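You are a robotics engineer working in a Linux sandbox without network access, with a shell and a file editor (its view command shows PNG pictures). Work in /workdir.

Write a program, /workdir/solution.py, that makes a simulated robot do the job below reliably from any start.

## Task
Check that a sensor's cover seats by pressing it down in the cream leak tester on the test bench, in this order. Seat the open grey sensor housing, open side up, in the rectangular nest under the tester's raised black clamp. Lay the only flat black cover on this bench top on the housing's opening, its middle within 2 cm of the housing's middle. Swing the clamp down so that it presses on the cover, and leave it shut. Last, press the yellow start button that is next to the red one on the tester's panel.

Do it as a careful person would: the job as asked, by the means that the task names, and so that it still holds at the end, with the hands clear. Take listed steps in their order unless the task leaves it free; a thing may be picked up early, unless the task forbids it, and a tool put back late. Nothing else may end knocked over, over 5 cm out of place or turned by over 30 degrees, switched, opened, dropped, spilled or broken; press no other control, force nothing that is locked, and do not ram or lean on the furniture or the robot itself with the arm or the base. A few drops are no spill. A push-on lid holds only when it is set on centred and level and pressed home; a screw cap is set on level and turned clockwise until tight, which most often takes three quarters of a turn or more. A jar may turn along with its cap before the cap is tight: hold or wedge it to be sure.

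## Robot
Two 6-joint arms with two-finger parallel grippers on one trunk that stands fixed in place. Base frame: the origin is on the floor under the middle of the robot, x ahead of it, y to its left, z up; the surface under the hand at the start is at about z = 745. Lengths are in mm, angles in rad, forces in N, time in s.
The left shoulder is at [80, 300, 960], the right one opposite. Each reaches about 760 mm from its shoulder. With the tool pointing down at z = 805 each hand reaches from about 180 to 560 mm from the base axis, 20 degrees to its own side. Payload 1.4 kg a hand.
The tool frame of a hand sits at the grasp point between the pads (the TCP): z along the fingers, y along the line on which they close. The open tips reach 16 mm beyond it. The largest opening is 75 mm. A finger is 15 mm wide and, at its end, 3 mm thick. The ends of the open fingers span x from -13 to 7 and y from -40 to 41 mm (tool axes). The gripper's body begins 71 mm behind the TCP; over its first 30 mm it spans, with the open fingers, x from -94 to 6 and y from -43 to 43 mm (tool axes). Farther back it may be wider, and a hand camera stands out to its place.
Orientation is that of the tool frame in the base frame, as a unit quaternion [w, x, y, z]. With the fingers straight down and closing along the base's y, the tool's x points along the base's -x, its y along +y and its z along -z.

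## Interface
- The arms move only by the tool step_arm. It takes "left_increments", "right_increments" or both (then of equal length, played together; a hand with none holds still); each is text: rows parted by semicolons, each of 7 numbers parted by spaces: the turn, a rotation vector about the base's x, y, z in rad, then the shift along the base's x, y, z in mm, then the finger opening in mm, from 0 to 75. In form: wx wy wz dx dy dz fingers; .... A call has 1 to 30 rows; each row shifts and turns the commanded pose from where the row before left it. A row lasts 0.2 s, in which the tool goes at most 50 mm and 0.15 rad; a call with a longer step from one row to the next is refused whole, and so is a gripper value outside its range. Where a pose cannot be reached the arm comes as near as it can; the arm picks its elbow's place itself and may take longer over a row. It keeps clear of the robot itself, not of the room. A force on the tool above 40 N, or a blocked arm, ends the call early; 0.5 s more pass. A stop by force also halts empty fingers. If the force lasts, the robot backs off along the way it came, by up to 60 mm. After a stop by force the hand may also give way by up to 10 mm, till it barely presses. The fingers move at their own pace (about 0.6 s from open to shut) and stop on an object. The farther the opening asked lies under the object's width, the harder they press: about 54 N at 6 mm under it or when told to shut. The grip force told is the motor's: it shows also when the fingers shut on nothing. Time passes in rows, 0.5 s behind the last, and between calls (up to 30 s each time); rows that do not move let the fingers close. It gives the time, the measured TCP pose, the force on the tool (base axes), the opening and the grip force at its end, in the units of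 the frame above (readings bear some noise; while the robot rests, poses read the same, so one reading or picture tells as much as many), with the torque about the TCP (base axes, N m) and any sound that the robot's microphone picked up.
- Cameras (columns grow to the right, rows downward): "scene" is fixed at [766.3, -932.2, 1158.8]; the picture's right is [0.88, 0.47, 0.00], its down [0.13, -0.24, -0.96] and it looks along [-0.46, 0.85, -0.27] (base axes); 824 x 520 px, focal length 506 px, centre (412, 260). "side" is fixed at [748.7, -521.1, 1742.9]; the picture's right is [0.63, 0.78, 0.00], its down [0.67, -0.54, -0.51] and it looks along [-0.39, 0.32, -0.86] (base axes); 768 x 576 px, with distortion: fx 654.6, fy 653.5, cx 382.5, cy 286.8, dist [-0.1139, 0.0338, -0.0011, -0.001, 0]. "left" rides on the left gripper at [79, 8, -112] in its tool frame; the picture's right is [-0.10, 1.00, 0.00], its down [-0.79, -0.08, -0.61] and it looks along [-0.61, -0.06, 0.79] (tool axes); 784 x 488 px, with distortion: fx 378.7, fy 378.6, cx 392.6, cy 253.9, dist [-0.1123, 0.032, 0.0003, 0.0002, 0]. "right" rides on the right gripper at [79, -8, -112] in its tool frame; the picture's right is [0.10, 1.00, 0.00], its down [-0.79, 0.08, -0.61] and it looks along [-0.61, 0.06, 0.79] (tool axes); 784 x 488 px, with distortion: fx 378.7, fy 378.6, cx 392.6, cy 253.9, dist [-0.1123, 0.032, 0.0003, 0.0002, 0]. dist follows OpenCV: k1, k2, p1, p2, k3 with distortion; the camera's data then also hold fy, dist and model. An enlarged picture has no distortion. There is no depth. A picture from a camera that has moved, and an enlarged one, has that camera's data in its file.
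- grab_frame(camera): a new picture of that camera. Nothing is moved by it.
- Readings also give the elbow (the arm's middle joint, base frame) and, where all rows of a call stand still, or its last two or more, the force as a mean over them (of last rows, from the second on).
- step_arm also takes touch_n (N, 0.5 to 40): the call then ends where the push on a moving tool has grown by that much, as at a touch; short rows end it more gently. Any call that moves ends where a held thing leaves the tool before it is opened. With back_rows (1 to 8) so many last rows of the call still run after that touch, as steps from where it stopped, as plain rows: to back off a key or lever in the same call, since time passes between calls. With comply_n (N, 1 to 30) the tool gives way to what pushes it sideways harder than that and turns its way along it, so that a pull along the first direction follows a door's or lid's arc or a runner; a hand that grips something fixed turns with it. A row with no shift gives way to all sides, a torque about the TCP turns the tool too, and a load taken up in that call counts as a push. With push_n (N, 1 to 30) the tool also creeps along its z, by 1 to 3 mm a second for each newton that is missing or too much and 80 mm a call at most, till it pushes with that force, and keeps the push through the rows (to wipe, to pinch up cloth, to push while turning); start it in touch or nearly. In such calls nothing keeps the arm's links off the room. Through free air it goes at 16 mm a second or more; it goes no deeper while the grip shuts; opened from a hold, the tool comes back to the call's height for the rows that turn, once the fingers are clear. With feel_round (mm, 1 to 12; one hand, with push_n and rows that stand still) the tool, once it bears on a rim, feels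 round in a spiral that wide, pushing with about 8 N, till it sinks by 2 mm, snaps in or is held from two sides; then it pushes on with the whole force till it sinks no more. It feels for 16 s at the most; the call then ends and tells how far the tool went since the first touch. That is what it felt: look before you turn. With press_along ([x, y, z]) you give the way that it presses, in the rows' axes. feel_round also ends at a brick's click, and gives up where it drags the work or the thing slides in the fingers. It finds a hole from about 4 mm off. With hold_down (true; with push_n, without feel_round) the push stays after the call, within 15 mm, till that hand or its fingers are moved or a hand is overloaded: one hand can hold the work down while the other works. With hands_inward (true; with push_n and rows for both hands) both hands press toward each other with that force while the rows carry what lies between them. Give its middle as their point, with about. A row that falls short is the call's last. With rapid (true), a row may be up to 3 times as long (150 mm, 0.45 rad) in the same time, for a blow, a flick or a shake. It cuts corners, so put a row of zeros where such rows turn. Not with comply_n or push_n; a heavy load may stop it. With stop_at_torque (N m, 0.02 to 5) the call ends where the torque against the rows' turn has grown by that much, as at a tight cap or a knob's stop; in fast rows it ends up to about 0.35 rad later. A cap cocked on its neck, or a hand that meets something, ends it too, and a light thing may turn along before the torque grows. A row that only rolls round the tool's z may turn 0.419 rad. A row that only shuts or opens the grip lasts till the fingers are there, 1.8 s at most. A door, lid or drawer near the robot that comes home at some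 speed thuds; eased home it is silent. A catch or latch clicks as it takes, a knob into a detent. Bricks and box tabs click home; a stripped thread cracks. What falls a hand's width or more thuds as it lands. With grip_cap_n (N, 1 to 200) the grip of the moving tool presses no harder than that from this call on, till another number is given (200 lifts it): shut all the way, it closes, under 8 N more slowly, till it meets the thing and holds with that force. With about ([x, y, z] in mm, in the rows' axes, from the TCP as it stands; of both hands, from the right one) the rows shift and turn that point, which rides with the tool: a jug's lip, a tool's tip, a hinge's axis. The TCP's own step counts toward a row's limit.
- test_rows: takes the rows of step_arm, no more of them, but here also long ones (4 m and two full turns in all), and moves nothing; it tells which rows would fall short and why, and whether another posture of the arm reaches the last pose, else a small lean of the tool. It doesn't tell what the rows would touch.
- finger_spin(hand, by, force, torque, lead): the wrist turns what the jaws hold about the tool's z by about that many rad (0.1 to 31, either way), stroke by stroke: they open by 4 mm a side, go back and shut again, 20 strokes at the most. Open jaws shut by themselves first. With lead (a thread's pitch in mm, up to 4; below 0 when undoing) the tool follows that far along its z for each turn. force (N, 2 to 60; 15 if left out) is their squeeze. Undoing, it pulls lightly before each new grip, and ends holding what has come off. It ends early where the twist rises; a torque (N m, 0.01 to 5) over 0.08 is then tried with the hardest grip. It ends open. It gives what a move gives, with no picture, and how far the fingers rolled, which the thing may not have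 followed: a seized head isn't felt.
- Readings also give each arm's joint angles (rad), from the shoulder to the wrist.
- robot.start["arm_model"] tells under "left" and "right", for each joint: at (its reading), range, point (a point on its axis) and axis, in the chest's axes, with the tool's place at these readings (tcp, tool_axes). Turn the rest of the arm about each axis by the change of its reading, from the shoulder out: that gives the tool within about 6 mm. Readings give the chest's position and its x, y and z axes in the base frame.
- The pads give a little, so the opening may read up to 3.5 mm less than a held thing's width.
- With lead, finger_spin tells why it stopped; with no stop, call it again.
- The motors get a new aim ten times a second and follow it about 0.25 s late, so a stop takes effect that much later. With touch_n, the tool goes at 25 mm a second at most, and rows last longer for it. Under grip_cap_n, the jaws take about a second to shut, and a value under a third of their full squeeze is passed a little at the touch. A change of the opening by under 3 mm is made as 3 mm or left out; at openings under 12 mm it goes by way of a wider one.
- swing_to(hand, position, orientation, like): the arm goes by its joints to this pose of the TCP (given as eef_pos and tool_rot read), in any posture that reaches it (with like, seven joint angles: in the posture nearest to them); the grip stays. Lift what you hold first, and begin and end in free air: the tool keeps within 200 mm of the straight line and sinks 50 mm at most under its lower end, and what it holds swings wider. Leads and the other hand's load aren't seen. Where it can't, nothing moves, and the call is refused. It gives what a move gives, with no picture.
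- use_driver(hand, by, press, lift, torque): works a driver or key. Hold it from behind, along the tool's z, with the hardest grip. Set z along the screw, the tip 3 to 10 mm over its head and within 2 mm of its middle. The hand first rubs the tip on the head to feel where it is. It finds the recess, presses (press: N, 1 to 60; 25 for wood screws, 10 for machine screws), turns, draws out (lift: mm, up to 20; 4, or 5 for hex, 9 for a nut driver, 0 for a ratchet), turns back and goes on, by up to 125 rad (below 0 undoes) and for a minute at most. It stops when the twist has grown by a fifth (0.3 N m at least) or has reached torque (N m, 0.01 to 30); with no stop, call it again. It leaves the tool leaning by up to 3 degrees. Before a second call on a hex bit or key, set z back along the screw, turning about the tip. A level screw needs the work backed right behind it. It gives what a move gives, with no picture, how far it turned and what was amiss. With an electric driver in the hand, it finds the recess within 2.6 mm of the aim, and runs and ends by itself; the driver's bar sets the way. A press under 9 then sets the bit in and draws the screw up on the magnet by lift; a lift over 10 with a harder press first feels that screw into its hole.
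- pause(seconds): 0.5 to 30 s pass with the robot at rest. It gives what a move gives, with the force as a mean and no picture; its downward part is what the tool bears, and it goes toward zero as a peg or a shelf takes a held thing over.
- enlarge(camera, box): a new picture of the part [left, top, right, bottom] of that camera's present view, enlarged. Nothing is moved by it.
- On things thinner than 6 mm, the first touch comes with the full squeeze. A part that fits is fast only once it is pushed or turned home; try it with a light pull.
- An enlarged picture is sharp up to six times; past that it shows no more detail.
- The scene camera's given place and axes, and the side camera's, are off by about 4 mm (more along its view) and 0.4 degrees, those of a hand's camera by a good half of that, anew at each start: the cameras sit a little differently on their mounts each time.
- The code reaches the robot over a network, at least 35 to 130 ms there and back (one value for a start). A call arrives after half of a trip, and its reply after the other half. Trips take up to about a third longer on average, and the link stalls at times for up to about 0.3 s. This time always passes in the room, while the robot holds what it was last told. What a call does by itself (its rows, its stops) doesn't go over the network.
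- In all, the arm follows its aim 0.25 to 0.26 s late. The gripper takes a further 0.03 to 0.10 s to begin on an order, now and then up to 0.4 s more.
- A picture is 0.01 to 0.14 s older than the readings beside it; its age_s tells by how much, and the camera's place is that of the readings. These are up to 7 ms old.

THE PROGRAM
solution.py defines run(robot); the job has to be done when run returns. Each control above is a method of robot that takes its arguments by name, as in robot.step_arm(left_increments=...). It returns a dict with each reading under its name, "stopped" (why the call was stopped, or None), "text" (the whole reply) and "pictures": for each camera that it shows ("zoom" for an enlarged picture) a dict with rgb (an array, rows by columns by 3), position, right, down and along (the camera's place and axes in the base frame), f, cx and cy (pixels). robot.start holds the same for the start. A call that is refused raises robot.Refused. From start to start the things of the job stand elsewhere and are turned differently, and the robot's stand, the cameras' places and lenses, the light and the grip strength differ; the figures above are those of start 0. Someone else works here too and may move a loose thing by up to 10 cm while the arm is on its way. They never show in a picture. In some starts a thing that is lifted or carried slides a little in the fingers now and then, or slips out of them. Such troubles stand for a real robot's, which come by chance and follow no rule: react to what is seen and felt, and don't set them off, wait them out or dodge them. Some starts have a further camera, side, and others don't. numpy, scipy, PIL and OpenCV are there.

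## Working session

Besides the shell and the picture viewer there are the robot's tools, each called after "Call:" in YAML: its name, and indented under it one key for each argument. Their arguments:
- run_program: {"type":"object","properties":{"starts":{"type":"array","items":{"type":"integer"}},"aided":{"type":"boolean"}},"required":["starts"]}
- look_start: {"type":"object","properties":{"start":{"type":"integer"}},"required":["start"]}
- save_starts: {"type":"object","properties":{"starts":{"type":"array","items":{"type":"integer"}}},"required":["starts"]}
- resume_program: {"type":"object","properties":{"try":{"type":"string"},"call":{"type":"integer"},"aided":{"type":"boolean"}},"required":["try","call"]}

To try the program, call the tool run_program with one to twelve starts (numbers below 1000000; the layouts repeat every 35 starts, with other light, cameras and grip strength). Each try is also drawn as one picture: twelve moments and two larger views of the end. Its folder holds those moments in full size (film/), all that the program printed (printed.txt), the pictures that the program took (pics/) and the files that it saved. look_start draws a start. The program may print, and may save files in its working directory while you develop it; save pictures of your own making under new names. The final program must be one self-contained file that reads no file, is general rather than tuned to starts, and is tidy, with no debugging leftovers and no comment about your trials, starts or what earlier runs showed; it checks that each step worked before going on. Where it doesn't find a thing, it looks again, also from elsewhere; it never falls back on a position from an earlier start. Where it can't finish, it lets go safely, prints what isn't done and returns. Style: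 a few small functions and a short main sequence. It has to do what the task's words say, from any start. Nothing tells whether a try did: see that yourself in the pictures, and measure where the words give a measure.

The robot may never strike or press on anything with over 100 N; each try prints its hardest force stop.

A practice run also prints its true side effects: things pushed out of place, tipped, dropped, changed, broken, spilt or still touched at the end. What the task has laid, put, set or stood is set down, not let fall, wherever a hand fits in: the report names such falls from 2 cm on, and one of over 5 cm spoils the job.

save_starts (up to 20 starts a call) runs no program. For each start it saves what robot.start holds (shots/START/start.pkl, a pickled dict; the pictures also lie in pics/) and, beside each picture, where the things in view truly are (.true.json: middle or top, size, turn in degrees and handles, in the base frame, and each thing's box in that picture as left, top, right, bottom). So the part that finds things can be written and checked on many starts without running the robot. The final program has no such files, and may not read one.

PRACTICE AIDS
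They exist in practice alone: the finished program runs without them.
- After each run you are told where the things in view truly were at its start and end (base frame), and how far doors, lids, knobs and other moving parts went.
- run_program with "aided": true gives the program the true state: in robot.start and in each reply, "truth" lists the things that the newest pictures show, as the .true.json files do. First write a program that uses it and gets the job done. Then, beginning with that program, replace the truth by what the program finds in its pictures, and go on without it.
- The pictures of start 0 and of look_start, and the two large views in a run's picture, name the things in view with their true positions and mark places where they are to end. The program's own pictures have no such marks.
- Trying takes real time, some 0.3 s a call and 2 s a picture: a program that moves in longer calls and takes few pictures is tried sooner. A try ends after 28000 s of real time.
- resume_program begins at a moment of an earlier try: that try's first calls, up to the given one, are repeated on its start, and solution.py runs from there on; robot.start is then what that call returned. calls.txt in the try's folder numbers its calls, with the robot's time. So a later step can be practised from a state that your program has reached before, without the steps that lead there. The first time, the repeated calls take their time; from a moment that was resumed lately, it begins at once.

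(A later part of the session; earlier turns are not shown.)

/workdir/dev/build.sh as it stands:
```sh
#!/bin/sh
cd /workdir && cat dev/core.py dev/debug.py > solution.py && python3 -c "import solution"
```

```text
truly, at the start (base frame, mm): sensor housing middle [374.0, -85.0, 756.0], turned -156.0 degrees; leak tester nest top [540.0, -200.0, 775.0], turned -90.0 degrees; cover middle [393.0, -364.0, 746.0], turned -22.0 degrees; leak tester clamp middle [613.0, -200.0, 900.0], turned to 85.0 degrees (shut 0.0, open 85.0); leak tester start button middle [723.0, -235.0, 995.0], slid to -0.0 (shut 0.0, open 5.0); pin press power switch middle [458.0, 265.0, 787.0], turned to 0.0 degrees (shut 0.0, open 90.0); pin press right start button middle [515.0, 250.0, 822.0], slid to -0.0 (shut 0.0, open 5.0); pin press left start button middle [515.0, 470.0, 822.0], slid to -0.0 (shut 0.0, open 5.0); pin press ram middle [594.0, 345.0, 989.0], slid to -0.0 (shut 0.0, open 68.0); connector pin row middle [594.0, 141.0, 774.0], slid to 0.0 (shut 0.0, open 6.0); capacitor middle [636.0, 162.0, 909.0], turned -89.0 degrees; capacitor middle [636.0, 118.0, 909.0], turned -88.0 degrees; parts bin middle [649.0, 141.0, 795.0], turned -90.0 degrees; leak tester power switch middle [718.0, -395.0, 990.0], turned to 90.0 degrees (shut 0.0, open 90.0); parts bin middle [705.0, 141.0, 936.0], turned -90.0 degrees; relay middle [600.0, 32.0, 765.0], turned -92.0 degrees
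truly, at the end (base frame, mm): sensor housing middle [539.0, -201.0, 786.0], turned 90.0 degrees; leak tester nest top [540.0, -200.0, 775.0], turned -90.0 degrees; cover middle [538.0, -202.0, 798.0], turned -90.0 degrees; leak tester clamp middle [551.0, -200.0, 821.0], turned to 0.5 degrees (shut 0.0, open 85.0); leak tester start button middle [723.0, -235.0, 995.0], slid to -0.0 (shut 0.0, open 5.0); pin press power switch middle [458.0, 265.0, 787.0], turned to 0.0 degrees (shut 0.0, open 90.0); pin press right start button middle [515.0, 250.0, 822.0], slid to -0.0 (shut 0.0, open 5.0); leak tester power switch middle [718.0, -395.0, 990.0], turned to 90.0 degrees (shut 0.0, open 90.0); pin press left start button middle [515.0, 470.0, 822.0], slid to -0.0 (shut 0.0, open 5.0); pin press ram middle [594.0, 345.0, 989.0], slid to -0.0 (shut 0.0, open 68.0); heat sink middle [645.0, 9.0, 900.0], turned -88.0 degrees; capacitor middle [636.0, 162.0, 909.0], turned -89.0 degrees; parts bin middle [705.0, 9.0, 936.0], turned -90.0 degrees; capacitor middle [636.0, 118.0, 909.0], turned -88.0 degrees; relay middle [600.0, -15.0, 765.0], turned -91.0 degrees; parts bin middle [649.0, 141.0, 795.0], turned -90.0 degrees
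truly, parts that move: leak tester clamp turns from 0 (shut) to 85 (open) degrees: 85 at the start, 0.5 to 85 on the way, 0.5 at the end; leak tester start button slides from 0 (shut) to 5 (open) mm: -0 at the start, -0 to 5 on the way, -0 at the end; pin press power switch turns from 0 (shut) to 90 (open) degrees: 0 at the start, 0 to 0 on the way, 0 at the end; pin press right start button slides from 0 (shut) to 5 (open) mm: -0 at the start, -0 to -0 on the way, -0 at the end; pin press left start button slides from 0 (shut) to 5 (open) mm: -0 at the start, -0 to -0 on the way, -0 at the end; pin press ram slides from 0 (shut) to 68 (open) mm: -0 at the start, -0 to -0 on the way, -0 at the end; connector pin row slides from 0 (shut) to 6 (open) mm: 0 at the start, 0 to 0 on the way, 0 at the end; leak tester power switch turns from 0 (shut) to 90 (open) degrees: 90 at the start, 90 to 90 on the way, 90 at the end

start 110: the program ran to its end; ended at 236 s after 128 calls; force stops 0; side effects: none; picture: runs/029_start110/film.png
truly, at the start (base frame, mm): sensor housing middle [435.0, 132.0, 756.0], turned -100.0 degrees; leak tester nest top [540.0, -150.0, 775.0], turned -90.0 degrees; cover middle [441.0, -317.0, 746.0], turned -152.0 degrees; leak tester clamp middle [613.0, -150.0, 900.0], turned to 85.0 degrees (shut 0.0, open 85.0); leak tester start button middle [723.0, -185.0, 995.0], slid to -0.0 (shut 0.0, open 5.0); pin press power switch middle [458.0, 315.0, 787.0], turned to 0.0 degrees (shut 0.0, open 90.0); pin press right start button middle [515.0, 300.0, 822.0], slid to -0.0 (shut 0.0, open 5.0); pin press ram middle [594.0, 395.0, 989.0], slid to -0.0 (shut 0.0, open 68.0); connector pin row middle [603.0, 191.0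, 774.0], slid to 0.0 (shut 0.0, open 6.0); pin press left start button middle [515.0, 520.0, 822.0], slid to -0.0 (shut 0.0, open 5.0); connector middle [603.0, 191.0, 759.0], turned -88.0 degrees; connector pin row middle [659.0, 190.0, 774.0], slid to 0.0 (shut 0.0, open 6.0); parts bin middle [658.0, 191.0, 795.0], turned -90.0 degrees; connector middle [659.0, 190.0, 759.0], turned -88.0 degrees; relay middle [609.0, 82.0, 765.0], turned -92.0 degrees; parts bin middle [705.0, 191.0, 936.0], turned -90.0 degrees
truly, at the end (base frame, mm): sensor housing middle [537.0, -151.0, 786.0], turned 90.0 degrees; leak tester nest top [540.0, -150.0, 775.0], turned -90.0 degrees; cover middle [535.0, -151.0, 798.0], turned 91.0 degrees; leak tester clamp middle [551.0, -150.0, 821.0], turned to 0.5 degrees (shut 0.0, open 85.0); leak tester start button middle [723.0, -185.0, 995.0], slid to -0.0 (shut 0.0, open 5.0); leak tester power switch middle [718.0, -345.0, 990.0], turned to 90.0 degrees (shut 0.0, open 90.0); pin press ram middle [594.0, 395.0, 989.0], slid to -0.0 (shut 0.0, open 68.0); heat sink middle [645.0, 59.0, 900.0], turned -88.0 degrees; parts bin middle [705.0, 59.0, 936.0], turned -90.0 degrees; heat sink middle [704.0, 58.0, 900.0], turned -90.0 degrees; pin press left start button middle [515.0, 520.0, 822.0], slid to -0.0 (shut 0.0, open 5.0); heat sink middle [764.0, 59.0, 900.0], turned -91.0 degrees; relay middle [609.0, 35.0, 765.0], turned -91.0 degrees; parts bin middle [658.0, 59.0, 795.0], turned -90.0 degrees; relay middle [609.0, 82.0, 765.0], turned -92.0 degrees; parts bin middle [658.0, 191.0, 795.0], turned -90.0 degrees
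truly, parts that move: leak tester clamp turns from 0 (shut) to 85 (open) degrees: 85 at the start, 0.5 to 85 on the way, 0.5 at the end; leak tester start button slides from 0 (shut) to 5 (open) mm: -0 at the start, -0 to 5 on the way, -0 at the end; pin press power switch turns from 0 (shut) to 90 (open) degrees: 0 at the start, 0 to 0 on the way, 0 at the end; pin press right start button slides from 0 (shut) to 5 (open) mm: -0 at the start, -0 to -0 on the way, -0 at the end; pin press ram slides from 0 (shut) to 68 (open) mm: -0 at the start, -0 to -0 on the way, -0 at the end; connector pin row slides from 0 (shut) to 6 (open) mm: 0 at the start, 0 to 0 on the way, 0 at the end; pin press left start button slides from 0 (shut) to 5 (open) mm: -0 at the start, -0 to -0 on the way, -0 at the end; leak tester power switch turns from 0 (shut) to 90 (open) degrees: 90 at the start, 90 to 90 on the way, 90 at the end

start 111: the program ran to its end; ended at 189 s after 105 calls; force stops 0; side effects: none; picture: runs/029_start111/film.png
truly, at the start (base frame, mm): sensor housing middle [386.0, -51.0, 756.0], turned -89.0 degrees; leak tester nest top [540.0, -150.0, 775.0], turned -90.0 degrees; cover middle [386.0, -466.0, 746.0], turned -166.0 degrees; leak tester clamp middle [613.0, -150.0, 900.0], turned to 85.0 degrees (shut 0.0, open 85.0); leak tester start button middle [723.0, -185.0, 995.0], slid to -0.0 (shut 0.0, open 5.0); pin press power switch middle [458.0, 315.0, 787.0], turned to 0.0 degrees (shut 0.0, open 90.0); pin press right start button middle [515.0, 300.0, 822.0], slid to -0.0 (shut 0.0, open 5.0); pin press ram middle [594.0, 395.0, 989.0], slid to -0.0 (shut 0.0, open 68.0); connector pin row middle [595.0, 191.0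, 774.0], slid to 0.0 (shut 0.0, open 6.0); capacitor middle [636.0, 212.0, 909.0], turned -89.0 degrees; pin press left start button middle [515.0, 520.0, 822.0], slid to -0.0 (shut 0.0, open 5.0); connector middle [595.0, 191.0, 759.0], turned -88.0 degrees; capacitor middle [636.0, 168.0, 909.0], turned -88.0 degrees; capacitor middle [682.0, 212.0, 909.0], turned -88.0 degrees; connector pin row middle [651.0, 190.0, 774.0], slid to 0.0 (shut 0.0, open 6.0); parts bin middle [650.0, 191.0, 795.0], turned -90.0 degrees
truly, at the end (base frame, mm): sensor housing middle [540.0, -151.0, 786.0], turned 90.0 degrees; leak tester nest top [540.0, -150.0, 775.0], turned -90.0 degrees; cover middle [538.0, -152.0, 798.0], turned 90.0 degrees; leak tester clamp middle [551.0, -150.0, 821.0], turned to 0.5 degrees (shut 0.0, open 85.0); leak tester start button middle [723.0, -185.0, 995.0], slid to -0.0 (shut 0.0, open 5.0); pin press power switch middle [458.0, 315.0, 787.0], turned to 0.0 degrees (shut 0.0, open 90.0); pin press right start button middle [515.0, 300.0, 822.0], slid to -0.0 (shut 0.0, open 5.0); leak tester power switch middle [718.0, -345.0, 990.0], turned to 90.0 degrees (shut 0.0, open 90.0); pin press ram middle [594.0, 395.0, 989.0], slid to -0.0 (shut 0.0, open 68.0); connector pin row middle [595.0, 191.0, 774.0], slid to 0.0 (shut 0.0, open 6.0); capacitor middle [636.0, 212.0, 909.0], turned -89.0 degrees; pin press left start button middle [515.0, 520.0, 822.0], slid to -0.0 (shut 0.0, open 5.0); connector middle [595.0, 191.0, 759.0], turned -88.0 degrees; heat sink middle [645.0, 59.0, 900.0], turned -88.0 degrees; capacitor middle [636.0, 168.0, 909.0], turned -88.0 degrees; parts bin middle [705.0, 59.0, 936.0], turned -90.0 degrees
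truly, parts that move: leak tester clamp turns from 0 (shut) to 85 (open) degrees: 85 at the start, 0.5 to 85 on the way, 0.5 at the end; leak tester start button slides from 0 (shut) to 5 (open) mm: -0 at the start, -0 to 5 on the way, -0 at the end; pin press power switch turns from 0 (shut) to 90 (open) degrees: 0 at the start, 0 to 0 on the way, 0 at the end; pin press right start button slides from 0 (shut) to 5 (open) mm: -0 at the start, -0 to -0 on the way, -0 at the end; pin press ram slides from 0 (shut) to 68 (open) mm: -0 at the start, -0 to -0 on the way, -0 at the end; connector pin row slides from 0 (shut) to 6 (open) mm: 0 at the start, 0 to 0 on the way, 0 at the end; pin press left start button slides from 0 (shut) to 5 (open) mm: -0 at the start, -0 to -0 on the way, -0 at the end; leak tester power switch turns from 0 (shut) to 90 (open) degrees: 90 at the start, 90 to 90 on the way, 90 at the end
```

View /workdir/runs/029_start104/film.png

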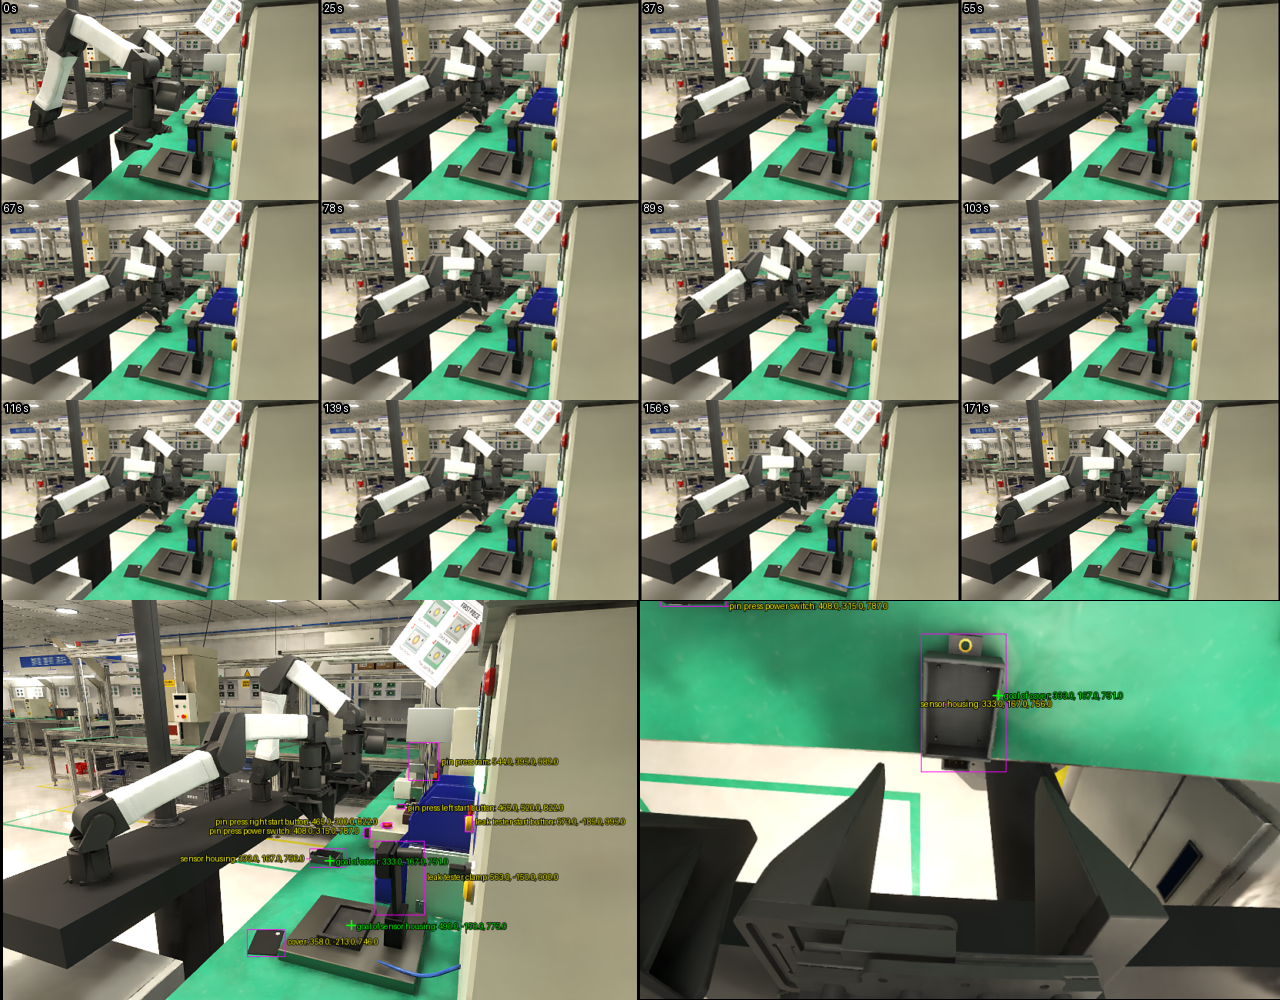

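```bash
cd /workdir && ls runs/029_start104 runs/029_start104/pics | head -60; head -c 2500 runs/029_start104/calls.txt; echo; grep -c . runs/029_start105/calls.txt; tail -n 8 runs/029_start105/calls.txt | cut -c1-300; sh dev/build.sh; cat dev/br.sh; wc -l dev/debug.py
```

```text
runs/029_start104:
calls.txt
film
film.png
pics
printed.txt
solution.py

runs/029_start104/pics:
000_left.json
000_left.png
000_right.json
000_right.png
000_scene.json
000_scene.png
000_side.json
000_side.png
002_right.json
002_right.png
006_right.json
006_right.png
010_right.json
010_right.png
018_right.json
018_right.png
021_right.json
021_right.png
024_right.json
024_right.png
035_right.json
035_right.png
037_right.json
037_right.png
041_right.json
041_right.png
051_right.json
051_right.png
053_right.json
053_right.png
057_right.json
057_right.png
068_right.json
068_right.png
070_right.json
070_right.png
074_right.json
074_right.png
085_right.json
085_right.png
087_right.json
087_right.png
091_right.json
091_right.png
101_right.json
101_right.png
104_right.json
104_right.png
107_right.json
107_right.png
116_right.json
1 4.2 s step_arm
2 4.3 s grab_frame
3 19.4 s step_arm
4 22.5 s step_arm
5 22.6 s grab_frame
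6 24.6 s step_arm
7 25.4 s swing_to
8 25.6 s grab_frame
9 27.2 s step_arm
10 28.0 s swing_to
11 28.9 s step_arm
12 30.5 s step_arm
13 33.1 s step_arm
14 34.4 s step_arm
15 34.5 s grab_frame
16 37.0 s step_arm
17 37.2 s grab_frame
18 39.1 s step_arm
19 39.4 s grab_frame
20 41.2 s step_arm
21 42.1 s step_arm
22 43.8 s step_arm
23 45.0 s step_arm
24 46.2 s step_arm
25 49.1 s step_arm
26 50.4 s step_arm
27 50.5 s grab_frame
28 52.9 s step_arm
29 53.0 s grab_frame
30 55.4 s step_arm
31 55.6 s grab_frame
32 57.4 s step_arm
33 58.4 s step_arm
34 59.4 s step_arm
35 60.4 s step_arm
36 61.7 s step_arm
37 61.8 s grab_frame
38 64.7 s step_arm
39 64.8 s grab_frame
40 66.8 s step_arm
41 67.6 s swing_to
42 67.7 s grab_frame
43 69.5 s step_arm
44 70.4 s step_arm
45 72.1 s step_arm
46 73.5 s step_arm
47 75.0 s step_arm
48 77.8 s step_arm
49 79.0 s step_arm
50 79.2 s grab_frame
51 82.0 s step_arm
52 82.2 s grab_frame
53 84.2 s step_arm
54 85.1 s swing_to
55 85.2 s grab_frame
56 87.6 s step_arm
57 88.6 s step_arm
58 89.5 s swing_to
59 90.3 s step_arm
60 91.9 s step_arm
61 93.3 s step_arm
62 96.2 s step_arm
63 97.4 s step_arm
64 97.6 s grab_frame
65 100.6 s step_arm
66 100.8 s grab_frame
67 103.0 s step_arm
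68 103.2 s grab_frame
69 104.8 s step_arm
70 105.8 s step_arm
71 107.4 s step_arm
72 108.8 s step_arm
73 110.1 s step_arm
74 112.9 s step_arm
75 114.1 s step_arm
76 114.2 s grab_frame
77 116.5 s step_arm
78 116.6 s grab_frame
79 118.7 s step_arm
80 118.9 s grab_frame
81 120.5 s step_arm
82 121.4 s step_arm
83 123.1 s step_arm
84 124.6 s step_arm
85 127.4 s step_arm
86 128.7 s step_arm
87 128.8 s grab_frame
88 131.0 s step_arm
89 131.1 s grab_frame
90 133.2 s step_arm
91 133.5 s grab_frame
92 135.2 s step_arm
93 136.1 s step_arm
94 137.8 s step_arm
95 139.2 s step_arm
96 142.1 s step_arm
97 143.3 s step_arm
98 143.4 s grab_frame
99 145.7 s step_arm
100 145.8 s grab_frame
101 147.7 s step_arm
102 147.9 s grab_frame
103 149.4 s step_arm
104 150.4 s step_arm
105 152.1 s step_arm
106 153.5 s step_arm
107 156.3 s step_arm
108 157.5 s step_arm
109 157.6 s grab_frame
110 159.8 s step_arm
111 159.9 s grab_frame
112 161.9 s step_arm
113 162.7 s swing_to
114 162.8 s grab_frame
115 164.6 s step_arm
116 165.5 s step_arm
117 166.6 s step_arm
118 169.8 s step_arm
119 171.0 s step_arm
120 171.1 s grab_frame

106
99 176.4 s step_arm
100 177.7 s step_arm
101 178.9 s step_arm
102 180.1 s step_arm
103 181.4 s step_arm
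104 182.6 s step_arm
105 183.5 s step_arm
106 185.9 s step_arm
#!/bin/sh
# brief trace: no moves
grep -v "^     move\|^     push\|lies_at\|hook_angle" runs/$1/trace.txt | sed -e 's/ corr .*//' -e 's/\[\[housing.*//' -e 's/\[right, left\] //' | cut -c1-150
82 dev/debug.py
```

Call:
run_program:
  starts: [104,103]

```text
start 104: the program ran to its end; ended at 175 s after 137 calls; force stops 0; side effects: none; picture: runs/030_start104/film.png
truly, at the start (base frame, mm): sensor housing middle [333.0, 167.0, 756.0], turned 179.0 degrees; leak tester nest top [490.0, -150.0, 775.0], turned -90.0 degrees; cover middle [358.0, -213.0, 746.0], turned -74.0 degrees; leak tester clamp middle [563.0, -150.0, 900.0], turned to 85.0 degrees (shut 0.0, open 85.0); leak tester start button middle [673.0, -185.0, 995.0], slid to -0.0 (shut 0.0, open 5.0); pin press power switch middle [408.0, 315.0, 787.0], turned to 0.0 degrees (shut 0.0, open 90.0); pin press right start button middle [465.0, 300.0, 822.0], slid to -0.0 (shut 0.0, open 5.0); pin press ram middle [544.0, 395.0, 989.0], slid to -0.0 (shut 0.0, open 68.0); pin press left start button middle [465.0, 520.0, 822.0], slid to -0.0 (shut 0.0, open 5.0); connector pin row middle [538.0, 191.0, 774.0], slid to 0.0 (shut 0.0, open 6.0); connector middle [538.0, 191.0, 759.0], turned -88.0 degrees; leak tester power switch middle [668.0, -345.0, 990.0], turned to 90.0 degrees (shut 0.0, open 90.0); capacitor middle [586.0, 212.0, 909.0], turned -89.0 degrees; capacitor middle [586.0, 168.0, 909.0], turned -88.0 degrees; connector pin row middle [594.0, 190.0, 774.0], slid to 0.0 (shut 0.0, open 6.0); connector middle [594.0, 190.0, 759.0], turned -88.0 degrees
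truly, at the end (base frame, mm): sensor housing middle [333.0, 167.0, 756.0], turned 179.0 degrees; leak tester nest top [490.0, -150.0, 775.0], turned -90.0 degrees; cover middle [358.0, -213.0, 746.0], turned -74.0 degrees; leak tester clamp middle [563.0, -150.0, 900.0], turned to 85.0 degrees (shut 0.0, open 85.0); leak tester start button middle [673.0, -185.0, 995.0], slid to -0.0 (shut 0.0, open 5.0); pin press power switch middle [408.0, 315.0, 787.0], turned to 0.0 degrees (shut 0.0, open 90.0); pin press right start button middle [465.0, 300.0, 822.0], slid to -0.0 (shut 0.0, open 5.0); connector pin row middle [538.0, 191.0, 774.0], slid to 0.0 (shut 0.0, open 6.0); connector middle [538.0, 191.0, 759.0], turned -88.0 degrees; capacitor middle [586.0, 168.0, 909.0], turned -88.0 degrees; capacitor middle [586.0, 212.0, 909.0], turned -89.0 degrees; relay middle [544.0, 35.0, 765.0], turned -91.0 degrees; pin press ram middle [544.0, 395.0, 989.0], slid to -0.0 (shut 0.0, open 68.0); pin press left start button middle [465.0, 520.0, 822.0], slid to -0.0 (shut 0.0, open 5.0); connector pin row middle [594.0, 190.0, 774.0], slid to 0.0 (shut 0.0, open 6.0); connector middle [594.0, 190.0, 759.0], turned -88.0 degrees
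truly, parts that move: leak tester clamp turns from 0 (shut) to 85 (open) degrees: 85 at the start, 85 to 85 on the way, 85 at the end; leak tester start button slides from 0 (shut) to 5 (open) mm: -0 at the start, -0 to -0 on the way, -0 at the end; pin press power switch turns from 0 (shut) to 90 (open) degrees: 0 at the start, 0 to 0 on the way, 0 at the end; pin press right start button slides from 0 (shut) to 5 (open) mm: -0 at the start, -0 to -0 on the way, -0 at the end; pin press ram slides from 0 (shut) to 68 (open) mm: -0 at the start, -0 to -0 on the way, -0 at the end; pin press left start button slides from 0 (shut) to 5 (open) mm: -0 at the start, -0 to -0 on the way, -0 at the end; connector pin row slides from 0 (shut) to 6 (open) mm: 0 at the start, 0 to 0 on the way, 0 at the end; leak tester power switch turns from 0 (shut) to 90 (open) degrees: 90 at the start, 90 to 90 on the way, 90 at the end
Stopped because the housing would not stay in its place. Not done: seat the housing, lay the cover on it, shut the clamp, press start.

start 103: the program ran to its end; ended at 244 s after 141 calls; force stops 0; side effects: none; picture: runs/030_start103/film.png
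truly, at the start (base frame, mm): sensor housing middle [446.0, 133.0, 756.0], turned 35.0 degrees; leak tester nest top [540.0, -150.0, 775.0], turned -90.0 degrees; cover middle [461.0, -302.0, 746.0], turned 58.0 degrees; leak tester clamp middle [613.0, -150.0, 900.0], turned to 85.0 degrees (shut 0.0, open 85.0); leak tester start button middle [723.0, -185.0, 995.0], slid to -0.0 (shut 0.0, open 5.0); pin press power switch middle [458.0, 315.0, 787.0], turned to 0.0 degrees (shut 0.0, open 90.0); pin press right start button middle [515.0, 300.0, 822.0], slid to -0.0 (shut 0.0, open 5.0); pin press ram middle [594.0, 395.0, 989.0], slid to -0.0 (shut 0.0, open 68.0); connector pin row middle [592.0, 191.0, 774.0], slid to 0.0 (shut 0.0, open 6.0); connector middle [592.0, 191.0, 759.0], turned -88.0 degrees; pin press left start button middle [515.0, 520.0, 822.0], slid to -0.0 (shut 0.0, open 5.0); capacitor middle [636.0, 168.0, 909.0], turned -88.0 degrees; connector pin row middle [648.0, 190.0, 774.0], slid to 0.0 (shut 0.0, open 6.0); capacitor middle [682.0, 212.0, 909.0], turned -88.0 degrees; parts bin middle [647.0, 191.0, 795.0], turned -90.0 degrees; connector middle [648.0, 190.0, 759.0], turned -88.0 degrees
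truly, at the end (base frame, mm): sensor housing middle [539.0, -153.0, 786.0], turned -90.0 degrees; leak tester nest top [540.0, -150.0, 775.0], turned -90.0 degrees; cover middle [536.0, -154.0, 798.0], turned -91.0 degrees; leak tester clamp middle [551.0, -150.0, 821.0], turned to 0.5 degrees (shut 0.0, open 85.0); leak tester start button middle [723.0, -185.0, 995.0], slid to -0.0 (shut 0.0, open 5.0); pin press power switch middle [458.0, 315.0, 787.0], turned to 0.0 degrees (shut 0.0, open 90.0); leak tester power switch middle [718.0, -345.0, 990.0], turned to 90.0 degrees (shut 0.0, open 90.0); pin press ram middle [594.0, 395.0, 989.0], slid to -0.0 (shut 0.0, open 68.0); heat sink middle [645.0, 59.0, 900.0], turned -88.0 degrees; parts bin middle [705.0, 59.0, 936.0], turned -90.0 degrees; heat sink middle [704.0, 58.0, 900.0], turned -90.0 degrees; pin press left start button middle [515.0, 520.0, 822.0], slid to -0.0 (shut 0.0, open 5.0); connector pin row middle [592.0, 191.0, 774.0], slid to 0.0 (shut 0.0, open 6.0); capacitor middle [636.0, 168.0, 909.0], turned -88.0 degrees; connector middle [592.0, 191.0, 759.0], turned -88.0 degrees; heat sink middle [764.0, 59.0, 900.0], turned -91.0 degrees
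truly, parts that move: leak tester clamp turns from 0 (shut) to 85 (open) degrees: 85 at the start, 0.5 to 85 on the way, 0.5 at the end; leak tester start button slides from 0 (shut) to 5 (open) mm: -0 at the start, -0 to 5 on the way, -0 at the end; pin press power switch turns from 0 (shut) to 90 (open) degrees: 0 at the start, 0 to 0 on the way, 0 at the end; pin press right start button slides from 0 (shut) to 5 (open) mm: -0 at the start, -0 to -0 on the way, -0 at the end; pin press ram slides from 0 (shut) to 68 (open) mm: -0 at the start, -0 to -0 on the way, -0 at the end; connector pin row slides from 0 (shut) to 6 (open) mm: 0 at the start, 0 to 0 on the way, 0 at the end; pin press left start button slides from 0 (shut) to 5 (open) mm: -0 at the start, -0 to -0 on the way, -0 at the end; leak tester power switch turns from 0 (shut) to 90 (open) degrees: 90 at the start, 90 to 90 on the way, 90 at the end
```

```bash
cd /workdir && cat dev/debug.py; head -n 60 runs/030_start104/trace.txt | cut -c1-330
```

```text
# ---- development logging (not part of the final program)
import pickle as _pk, sys as _sys, time as _time, traceback as _tb
np.set_printoptions(precision=1, suppress=True, linewidth=200)
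_LOG = []; _OUT = []; _VIEWS = []
def _p(*a): _OUT.append(' '.join(str(x) for x in a))
def _d(T):
    if T is None: return 'None'
    return '(%.1f %.1f %.1f | yaw %.1f tilt %.1f)' % (*T[:3, 3], np.degrees(np.arctan2(-T[0, 1], T[1, 1])), np.degrees(np.arccos(min(1, abs(T[2, 2])))))
def _short(x):
    if isinstance(x, np.ndarray) and x.shape == (4, 4): return _d(x)
    if isinstance(x, Shape): return x.name
    if isinstance(x, Arm): return x.side
    if isinstance(x, View): return 'v%d' % getattr(x, 'n', -1)
    if isinstance(x, (tuple, list)): return '[' + ', '.join(_short(y) for y in x) + ']'
    if isinstance(x, (float, np.floating)): return '%.2f' % x
    return str(x)
def _wrap(name, enter=False):
    if name not in globals(): return
    f = globals()[name]
    def g(*a, **k):
        if enter: _p('>>', name, *[_short(x) for x in a])
        t = _time.time(); r = f(*a, **k)
        _p('<<' if enter else '  ', name, *([] if enter else [_short(x) for x in a]), '->', _short(r), '%.1fs' % (_time.time() - t) if _time.time() - t > 1.5 else ''); return r
    globals()[name] = g
for _n in ('drag', 'take', 'put', 'steer', 'let_go', 'bring', 'search', 'shut_clamp', 'press_start', 'swing_clamp', 'press', 'survey'): _wrap(_n, True)
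for _n in ('plan', 'find', 'lies_at', 'clamp_angle', 'start_button', 'hook_angle'): _wrap(_n)
_match = match
def match(view, part, guess, *a, **k):
    r = _match(view, part, guess, *a, **k)
    if hasattr(view, 'rec'): view.rec['match'].append((part.name, guess, guess if r[0] is None else r[0], r[1], a, _sys._getframe(1).f_code.co_name))
    if r[1] > 0.55 or 'find' not in [_sys._getframe(i).f_code.co_name for i in (2, 3, 4)]:
        _p('    match', part.name, _d(r[0]), 'q %.2f' % r[1], 'in tool', None if r[0] is None else (inv(view.hand) @ r[0])[:3, 3])
    return r
_snap = Arm.snapshot
def _snapshot(self):
    v = _snap(self); v.n = len(_VIEWS) + 1
    v.rec = dict(n=v.n, side=self.side, shot=dict(v.shot), hand0=v.hand.copy(), hand=v.hand.copy(), mount=self.mount, w=self.reading('gripper_width'), joints=self.joints, match=[], by=_sys._getframe(2).f_code.co_name, truth=_LAST.get('truth'), blockers=[])
    _VIEWS.append(v.rec); return v
Arm.snapshot = _snapshot
_cal = Arm.calibrate
_fit = fit; _Q = [0]
def fit(*a, **k):
    r = _fit(*a, **k); _Q[0] = r[2]; return r
def _calibrate(self, view):
    h = view.hand.copy(); r = _cal(self, view); s = step_to(view.hand, h)
    view.rec.update(hand=view.hand.copy(), hand0=h, ok=r, q=_Q[0], blockers=[(b.name, p) for b, p in view.blockers])
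    _p('  look v%d' % view.n, self.side, _d(view.hand), 'fix q %.2f' % _Q[0], *(('corr', s[:3], s[3:] / DEGREE, 'play', self.play[:3], 'off', self.offsets / DEGREE) if r else ()))
    return r
Arm.calibrate = _calibrate
_move = Arm.move
def _mv(self, *path, **k):
    r = _move(self, *path, **k); e = step_to(path[-1], self.pose)
    _p('     move', self.side[0], len(path), _d(path[-1]), 'err', e[:3], '%.1f' % (norm(e[3:]) / DEGREE), 'F', np.round(self.reading('ft_force')), 'w', self.reading('gripper_width'), 't', self.reply['clock'])
    return r
Arm.move = _mv
_push = Arm.push
def _ps(self, *path, **k):
    r = _push(self, *path, **k); e = step_to(path[-1], self.pose)
    _p('     push', tips(self.pose), 'err', e[:3], e[3:] / DEGREE, 'F', np.round(self.reading('ft_force')), 'lag', (self.command - self.joints) / DEGREE, 't', self.reply['clock'])
    return r
Arm.push = _ps
_LAST = {}
class _Robot:
    def __init__(s, r): s.r = r; s.start = r.start; s.Refused = r.Refused; s.n = 0
    def __getattr__(s, name):
        f = getattr(s.r, name)
        def g(**k):
            r = f(**k); s.n += 1
            if 'truth' in r: _LAST['truth'] = r['truth']
            heard = [l for l in r['text'].split('\n') if 'heard' in l or 'out of reach' in l]
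            if r.get('stopped') or heard: _p('  !! call', s.n, r.get('stopped'), heard)
            _LOG.append((name, k, {a: b for a, b in r.items() if a != 'pictures'})); return r
        return g
_run = run
def run(robot):
    try: _run(_Robot(robot))
    except Exception: _p(_tb.format_exc()); print(_tb.format_exc()[-600:])
    open('trace.txt', 'w').write('\n'.join(_OUT) + '\n')
    for v in _VIEWS: v['shot']['rgb'] = cv2.imencode('.png', v['shot']['rgb'])[1]
    _pk.dump(dict(views=_VIEWS, calls=_LOG, start={k: v for k, v in robot.start.items() if k != 'pictures'}), open('log.pkl', 'wb'))
>> survey right
     move r 1 (-223.3 0.0 285.7 | yaw -0.0 tilt 12.0) err [-0.5  0.5  0.8] 0.4 F [ 2. -0. -1.] w 75.1 t 4.1
  look v1 right (-192.6 -10.1 287.7 | yaw -1.9 tilt 8.3) fix q 0.94 corr [-0.  -0.9  0.7] [0.1 0.1 0.1] play [0.1 0.  0.6] off [-0.1  0.4  0.3  3.  -0.5  1.4]
<< survey -> v1 8.2s
>> bring [right, left] housing (-1.0 0.0 30.0 | yaw 90.0 tilt 0.0) v1 []
>> search [right, left] housing v1 []
    match housing (-160.1 320.3 3.7 | yaw -0.9 tilt 1.0) q 0.97 in tool [ 18.3 336.2 278.3]
    match housing (-160.3 319.9 4.2 | yaw 179.2 tilt 1.0) q 0.97 in tool [ 18.4 335.8 277.9]
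    match housing (-160.3 319.8 4.2 | yaw -0.8 tilt 1.0) q 0.96 in tool [ 18.4 335.8 277.8]
    match housing (-160.2 320.2 3.9 | yaw 179.2 tilt 1.0) q 0.97 in tool [ 18.3 336.1 278.2]
    match housing (113.7 -58.7 36.3 | yaw -172.5 tilt 38.6) q 0.83 in tool [-268.6  -34.1  293.3]
   find v1 housing -> (-160.1 320.3 3.7 | yaw -0.9 tilt 1.0) 4.2s
<< search -> (-160.1 320.3 3.7 | yaw -0.9 tilt 1.0) 4.2s
   plan [right, left] housing (-160.1 320.3 3.7 | yaw -0.9 tilt 1.0) (-1.0 0.0 30.0 | yaw 90.0 tilt 0.0) -> [right, (0.0 -0.0 29.0 | yaw 180.0 tilt 0.0), (-1.0 0.0 30.0 | yaw -90.0 tilt 0.0)] 
>> take right housing (-160.1 320.3 3.7 | yaw -0.9 tilt 1.0) (0.0 -0.0 29.0 | yaw 180.0 tilt 0.0) []
     move r 1 (-160.4 318.6 104.7 | yaw 179.1 tilt 1.0) err [-1.5  1.  -3.8] 0.8 F [-0. -4.  0.] w 75.1 t 21.0
  look v2 right (-158.9 317.5 108.5 | yaw 178.5 tilt 1.4) fix q 0.00
    match housing (-161.3 319.8 7.1 | yaw -0.6 tilt 2.0) q 0.83 in tool [ -3.2   0.1 101.4]
  !! call 6 None ['right hand out of reach, approached as far as the arm can: row 3 (row 3: the arm would meet the other arm; short by 9.0 mm and 0.0 rad)']
     move r 2 (-160.3 318.5 53.0 | yaw 179.4 tilt 2.0) err [ -0.7  -3.2 -24. ] 1.3 F [ 5. 12.  1.] w 75.1 t 23.1
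  look v3 right (-159.6 321.8 77.0 | yaw 179.3 tilt 2.0) fix q 0.00
    match housing (-161.3 318.8 7.3 | yaw -0.6 tilt 2.0) q 0.86 in tool [-1.5  5.3 69.5]
  !! call 8 None ['right hand out of reach, approached as far as the arm can: row 1 (row 1: the arm would meet the other arm; short by 8.0 mm and 0.017 rad)']
     move r 1 (-160.0 317.8 53.3 | yaw 179.4 tilt 2.0) err [ -0.4  -4.  -23.7] 1.6 F [ 4.  7. -0.] w 75.1 t 24.9
<< take -> False 32.5s
>> let_go right housing
     move r 1 (-159.6 321.8 92.0 | yaw 179.3 tilt 2.0) err [ 2.6  2.7 -2.5] 0.7 F [ 0.  0. -0.] w 75.1 t 27.5
     move r 1 (-159.6 321.8 92.0 | yaw 179.3 tilt 2.0) err [-0.6  1.6  4.8] 0.7 F [-2. -3.  1.] w 75.1 t 28.7
     move r 1 (-159.6 321.8 92.0 | yaw 179.3 tilt 2.0) err [1.5 0.9 3.3] 0.6 F [-5. -9. -1.] w 75.1 t 29.9
     move r 2 (-159.6 321.8 136.0 | yaw 179.3 tilt 2.0) err [0.7 4.3 2. ] 0.5 F [ 1.  2. -0.] w 75.1 t 32.6
<< let_go -> None 15.3s
  look v4 right (-161.3 318.0 134.0 | yaw 179.0 tilt 1.9) fix q 0.00
>> search [right, left] housing v4 [] [(-1.0 0.0 30.0 | yaw -90.0 tilt 0.0), (-1.0 0.0 30.0 | yaw 90.0 tilt 0.0), (-160.1 320.3 3.7 | yaw -0.9 tilt 1.0)]
    match housing None q 0.00 in tool None
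    match housing None q 0.00 in tool None
    match housing (-161.5 321.6 7.4 | yaw -0.3 tilt 1.9) q 0.86 in tool [ -0.7   0.5 126.7]
<< search -> (-161.5 321.6 7.4 | yaw -0.3 tilt 1.9) 
   lies_at (-161.5 321.6 7.4 | yaw -0.3 tilt 1.9) (-1.0 0.0 30.0 | yaw 90.0 tilt 0.0) 3.20 -> False 
   plan [right, left] housing (-161.5 321.6 7.4 | yaw -0.3 tilt 1.9) (-1.0 0.0 30.0 | yaw 90.0 tilt 0.0) -> [right, (0.0 -0.0 29.0 | yaw 180.0 tilt 0.0), (-1.0 0.0 30.0 | yaw -90.0 tilt 0.0)] 
>> take right housing (-161.5 321.6 7.4 | yaw -0.3 tilt 1.9) (0.0 -0.0 29.0 | yaw 180.0 tilt 0.0) []
     move r 1 (-159.3 319.1 108.3 | yaw 179.7 tilt 1.9) err [ 2.1 -0.7  1.4] 1.0 F [-5. -9. -0.] w 75.1 t 36.4
  look v5 right (-161.4 319.8 106.9 | yaw 178.7 tilt 1.6) fix q 0.00
    match housing (-159.8 321.1 7.8 | yaw -0.9 tilt 2.6) q 0.85 in tool [ 3.7  0.6 99.1]
  !! call 18 None ['right hand out of reach, approached as far as the arm can: row 3 (row 3: the arm would meet the other arm; short by 4.0 mm and 0.0 rad)']
     move r 2 (-158.5 319.4 53.7 | yaw 179.1 tilt 2.6) err [  1.7  -1.3 -21.9] 0.9 F [ 6. 13.  2.] w 75.1 t 38.5
  look v6 right (-160.2 320.7 75.6 | yaw 178.6 tilt 1.9) fix q 0.00
    match housing (-159.5 317.1 6.4 | yaw -0.9 tilt 2.3) q 0.85 in tool [ 2.2  5.3 69. ]
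  !! call 20 None ['right hand out of reach, approached as far as the arm can: row 4 (row 4: the arm would meet the other arm; short by 5.0 mm and 0.0 rad)']
     move r 1 (-158.2 315.8 52.4 | yaw 179.1 tilt 2.3) err [ -0.9 -10.1 -19.9] 2.4 F [3. 8. 2.] w 75.1 t 40.8
<< take -> False 15.3s
>> let_go right housing
     move r 1 (-157.3 325.9 87.3 | yaw 178.4 tilt 3.5) err [ 5.  10.7  9.2] 2.7 F [-1. -0. -1.] w 75.1 t 43.4
     move r 1 (-157.3 325.9 87.3 | yaw 178.4 tilt 3.5) err [0.2 4.5 1.7] 0.7 F [-2. -3. -1.] w 75.1 t 45.0
     move r 1 (-157.3 325.9 87.3 | yaw 178.4 tilt 3.5) err [ 5.3 11.6  8.5] 2.7 F [ -5. -12.  -0.] w 75.1 t 46.5
     move r 2 (-157.3 325.9 136.0 | yaw 178.4 tilt 3.5) err [ 3.6 11.3  7. ] 1.7 F [ 3.  5. -0.] w 75.1 t 49.5
<< let_go -> None 15.3s
  look v7 right (-160.9 314.6 129.0 | yaw 178.5 tilt 2.1) fix q 0.00
>> search [right, left] housing v7 [] [(-1.0 0.0 30.0 | yaw -90.0 tilt 0.0), (-1.0 0.0 30.0 | yaw 90.0 tilt 0.0), (-161.5 321.6 7.4 | yaw -0.3 tilt 1.9)]
    match housing None q 0.00 in tool None
    match housing None q 0.00 in tool None
```

```bash
cd /workdir && sh dev/br.sh 030_start103 | head -70; echo; grep -n "swing_to" runs/029_start*/calls.txt | grep -v start104
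```

```text
>> survey right
  look v1 right (-246.5 -6.6 287.1 | yaw -0.3 tilt 9.8) fix q 0.94
<< survey -> v1 8.3s
>> bring housing (-1.0 0.0 30.0 | yaw 90.0 tilt 0.0) v1 []
>> search housing v1 []
    match housing (-95.8 283.8 1.0 | yaw 35.4 tilt 0.4) q 0.98 in tool [-98.4 290.3 308.2]
    match housing (-96.1 283.4 1.4 | yaw 35.4 tilt 0.3) q 0.95 in tool [-98.1 289.9 307.7]
    match housing (119.4 -63.3 28.2 | yaw -174.7 tilt 35.4) q 0.78 in tool [-316.9  -55.6  317.2]
   find v1 housing -> (-95.8 283.8 1.0 | yaw 35.4 tilt 0.4) 4.8s
<< search -> (-95.8 283.8 1.0 | yaw 35.4 tilt 0.4) 4.8s
   plan housing (-95.8 283.8 1.0 | yaw 35.4 tilt 0.4) (-1.0 0.0 30.0 | yaw 90.0 tilt 0.0) -> [left, (-0.0 0.0 29.0 | yaw -0.0 tilt 0.0), (-110.0 210.0
>> survey left
  look v2 left (-219.9 274.9 280.8 | yaw -34.9 tilt 10.1) fix q 0.93
<< survey -> v2 7.9s
>> take left housing (-95.8 283.8 1.0 | yaw 35.4 tilt 0.4) (-0.0 0.0 29.0 | yaw -0.0 tilt 0.0) []
  look v3 left (-98.5 283.0 103.4 | yaw 34.9 tilt 0.6) fix q 0.00
    match housing (-92.0 283.9 -2.5 | yaw 35.2 tilt 0.9) q 0.93 in tool [ -4.9  -3.4 105.9]
  look v4 left (-91.8 284.3 43.5 | yaw 35.8 tilt 0.6) fix q 0.00
    match housing (-92.5 283.7 -2.1 | yaw 35.2 tilt 0.9) q 0.89 in tool [ 1.3  0.1 45.5]
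  look v5 left (-93.0 282.5 26.6 | yaw 35.5 tilt 1.0) fix q 0.00
    match housing (-92.9 281.3 -1.6 | yaw 34.8 tilt 0.7) q 0.93 in tool [ 1.  -0.7 28.2]
  look v6 left (-95.8 284.1 36.2 | yaw 35.5 tilt 0.5) fix q 0.00
    match housing (-96.4 283.9 8.3 | yaw 35.1 tilt 0.7) q 0.90 in tool [ 0.7  0.  27.9]
<< take -> True 33.9s
>> put left (-110.0 210.0 0.0 | yaw -60.0 tilt 0.0) []
  look v7 left (-109.5 210.3 74.8 | yaw -59.1 tilt 0.6) fix q 0.00
    match housing (-110.0 211.0 47.1 | yaw -59.2 tilt 0.4) q 0.80 in tool [ 1.   0.1 27.6]
>> steer left (-110.0 210.0 7.0 | yaw -60.0 tilt 0.0) 6 []
  look v8 left (-109.7 209.5 34.1 | yaw -60.1 tilt 1.1) fix q 0.00
    match housing (-110.3 209.9 6.4 | yaw -60.5 tilt 0.3) q 0.85 in tool [ 0.8  0.2 27.8]
<< steer -> True 4.8s
>> steer left (-110.0 210.0 0.0 | yaw -60.0 tilt 0.0) 3.50 []
  look v9 left (-109.1 206.7 27.4 | yaw -59.3 tilt 1.0) fix q 0.00
    match housing (-109.4 207.0 -0.3 | yaw -59.5 tilt 0.7) q 0.84 in tool [ 0.8  0.1 27.8]
<< steer -> True 14.0s
<< put -> True 47.8s
>> let_go left housing
<< let_go -> None 25.6s
  look v10 left (-106.3 205.8 95.0 | yaw -58.8 tilt 0.4) fix q 0.75
>> search housing v10 [] [(-110.0 210.0 0.0 | yaw -60.0 tilt 0.0), (-110.0 210.0 0.0 | yaw 120.0 tilt 0.0)]
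    match housing (-105.1 206.5 -1.3 | yaw -59.1 tilt 0.5) q 0.85 in tool [-0.7  1.6 96.3]
    match housing (-105.1 206.5 -1.3 | yaw 120.9 tilt 0.5) q 0.85 in tool [-0.7  1.6 96.3]
<< search -> (-105.1 206.5 -1.3 | yaw -59.1 tilt 0.5) 
   plan housing (-105.1 206.5 -1.3 | yaw -59.1 tilt 0.5) (-1.0 0.0 30.0 | yaw 90.0 tilt 0.0) -> [right, (-0.0 0.0 29.0 | yaw -0.0 tilt 0.0), (-1.0 0.0
>> take right housing (-105.1 206.5 -1.3 | yaw -59.1 tilt 0.5) (-0.0 0.0 29.0 | yaw -0.0 tilt 0.0) []
  look v11 right (-103.9 204.8 99.6 | yaw -59.1 tilt 0.6) fix q 0.00
    match housing (-109.1 211.0 3.2 | yaw -59.0 tilt 0.4) q 0.84 in tool [ 8.2 -2.2 96.4]
  look v12 right (-106.8 210.4 53.5 | yaw -59.2 tilt 1.0) fix q 0.00
    match housing (-110.0 211.6 3.4 | yaw -59.0 tilt 0.3) q 0.91 in tool [ 2.8 -3.  50.1]
  look v13 right (-109.7 213.1 32.0 | yaw -58.9 tilt 0.2) fix q 0.00
    match housing (-109.2 210.2 3.8 | yaw -59.0 tilt 0.3) q 0.91 in tool [-2.7 -1.2 28.2]
  look v14 right (-109.2 212.2 43.3 | yaw -58.9 tilt 0.2) fix q 0.00
    match housing (-107.7 209.6 15.0 | yaw -59.1 tilt 0.5) q 0.81 in tool [-2.9  0.  28.4]
<< take -> True 49.2s
>> put right (-1.0 0.0 30.0 | yaw -90.0 tilt 0.0) []
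  look v15 right (-75.1 6.4 73.0 | yaw -89.6 tilt 0.8) fix q 0.95
    match housing (-75.0 3.4 45.0 | yaw -89.9 tilt 0.8) q 0.93 in tool [-2.7  0.  28.1]
>> steer right (-1.0 0.0 43.2 | yaw -90.0 tilt 0.0) 2 []
  look v16 right (1.5 1.7 68.8 | yaw -89.6 tilt 0.0) fix q 0.87
    match housing (1.5 -0.8 40.9 | yaw -89.5 tilt 0.3) q 0.93 in tool [-2.5  0.1 27.9]
  look v17 right (-0.8 1.2 72.3 | yaw -90.3 tilt 0.2) fix q 0.87
    match housing (-0.8 -1.2 44.4 | yaw -90.3 tilt 0.4) q 0.94 in tool [-2.5  0.1 27.9]
<< steer -> True 25.3s
>> steer right (-1.0 0.0 30.0 | yaw -90.0 tilt 0.0) 3.50 []
  look v18 right (-0.2 0.1 58.7 | yaw -90.2 tilt 0.4) fix q 0.88
    match housing (-0.1 -2.5 30.9 | yaw -90.2 tilt 0.4) q 0.93 in tool [-2.4  0.  27.8]
<< steer -> True 15.5s
<< put -> True 66.8s
>> let_go right housing
<< let_go -> None 26.1s
```

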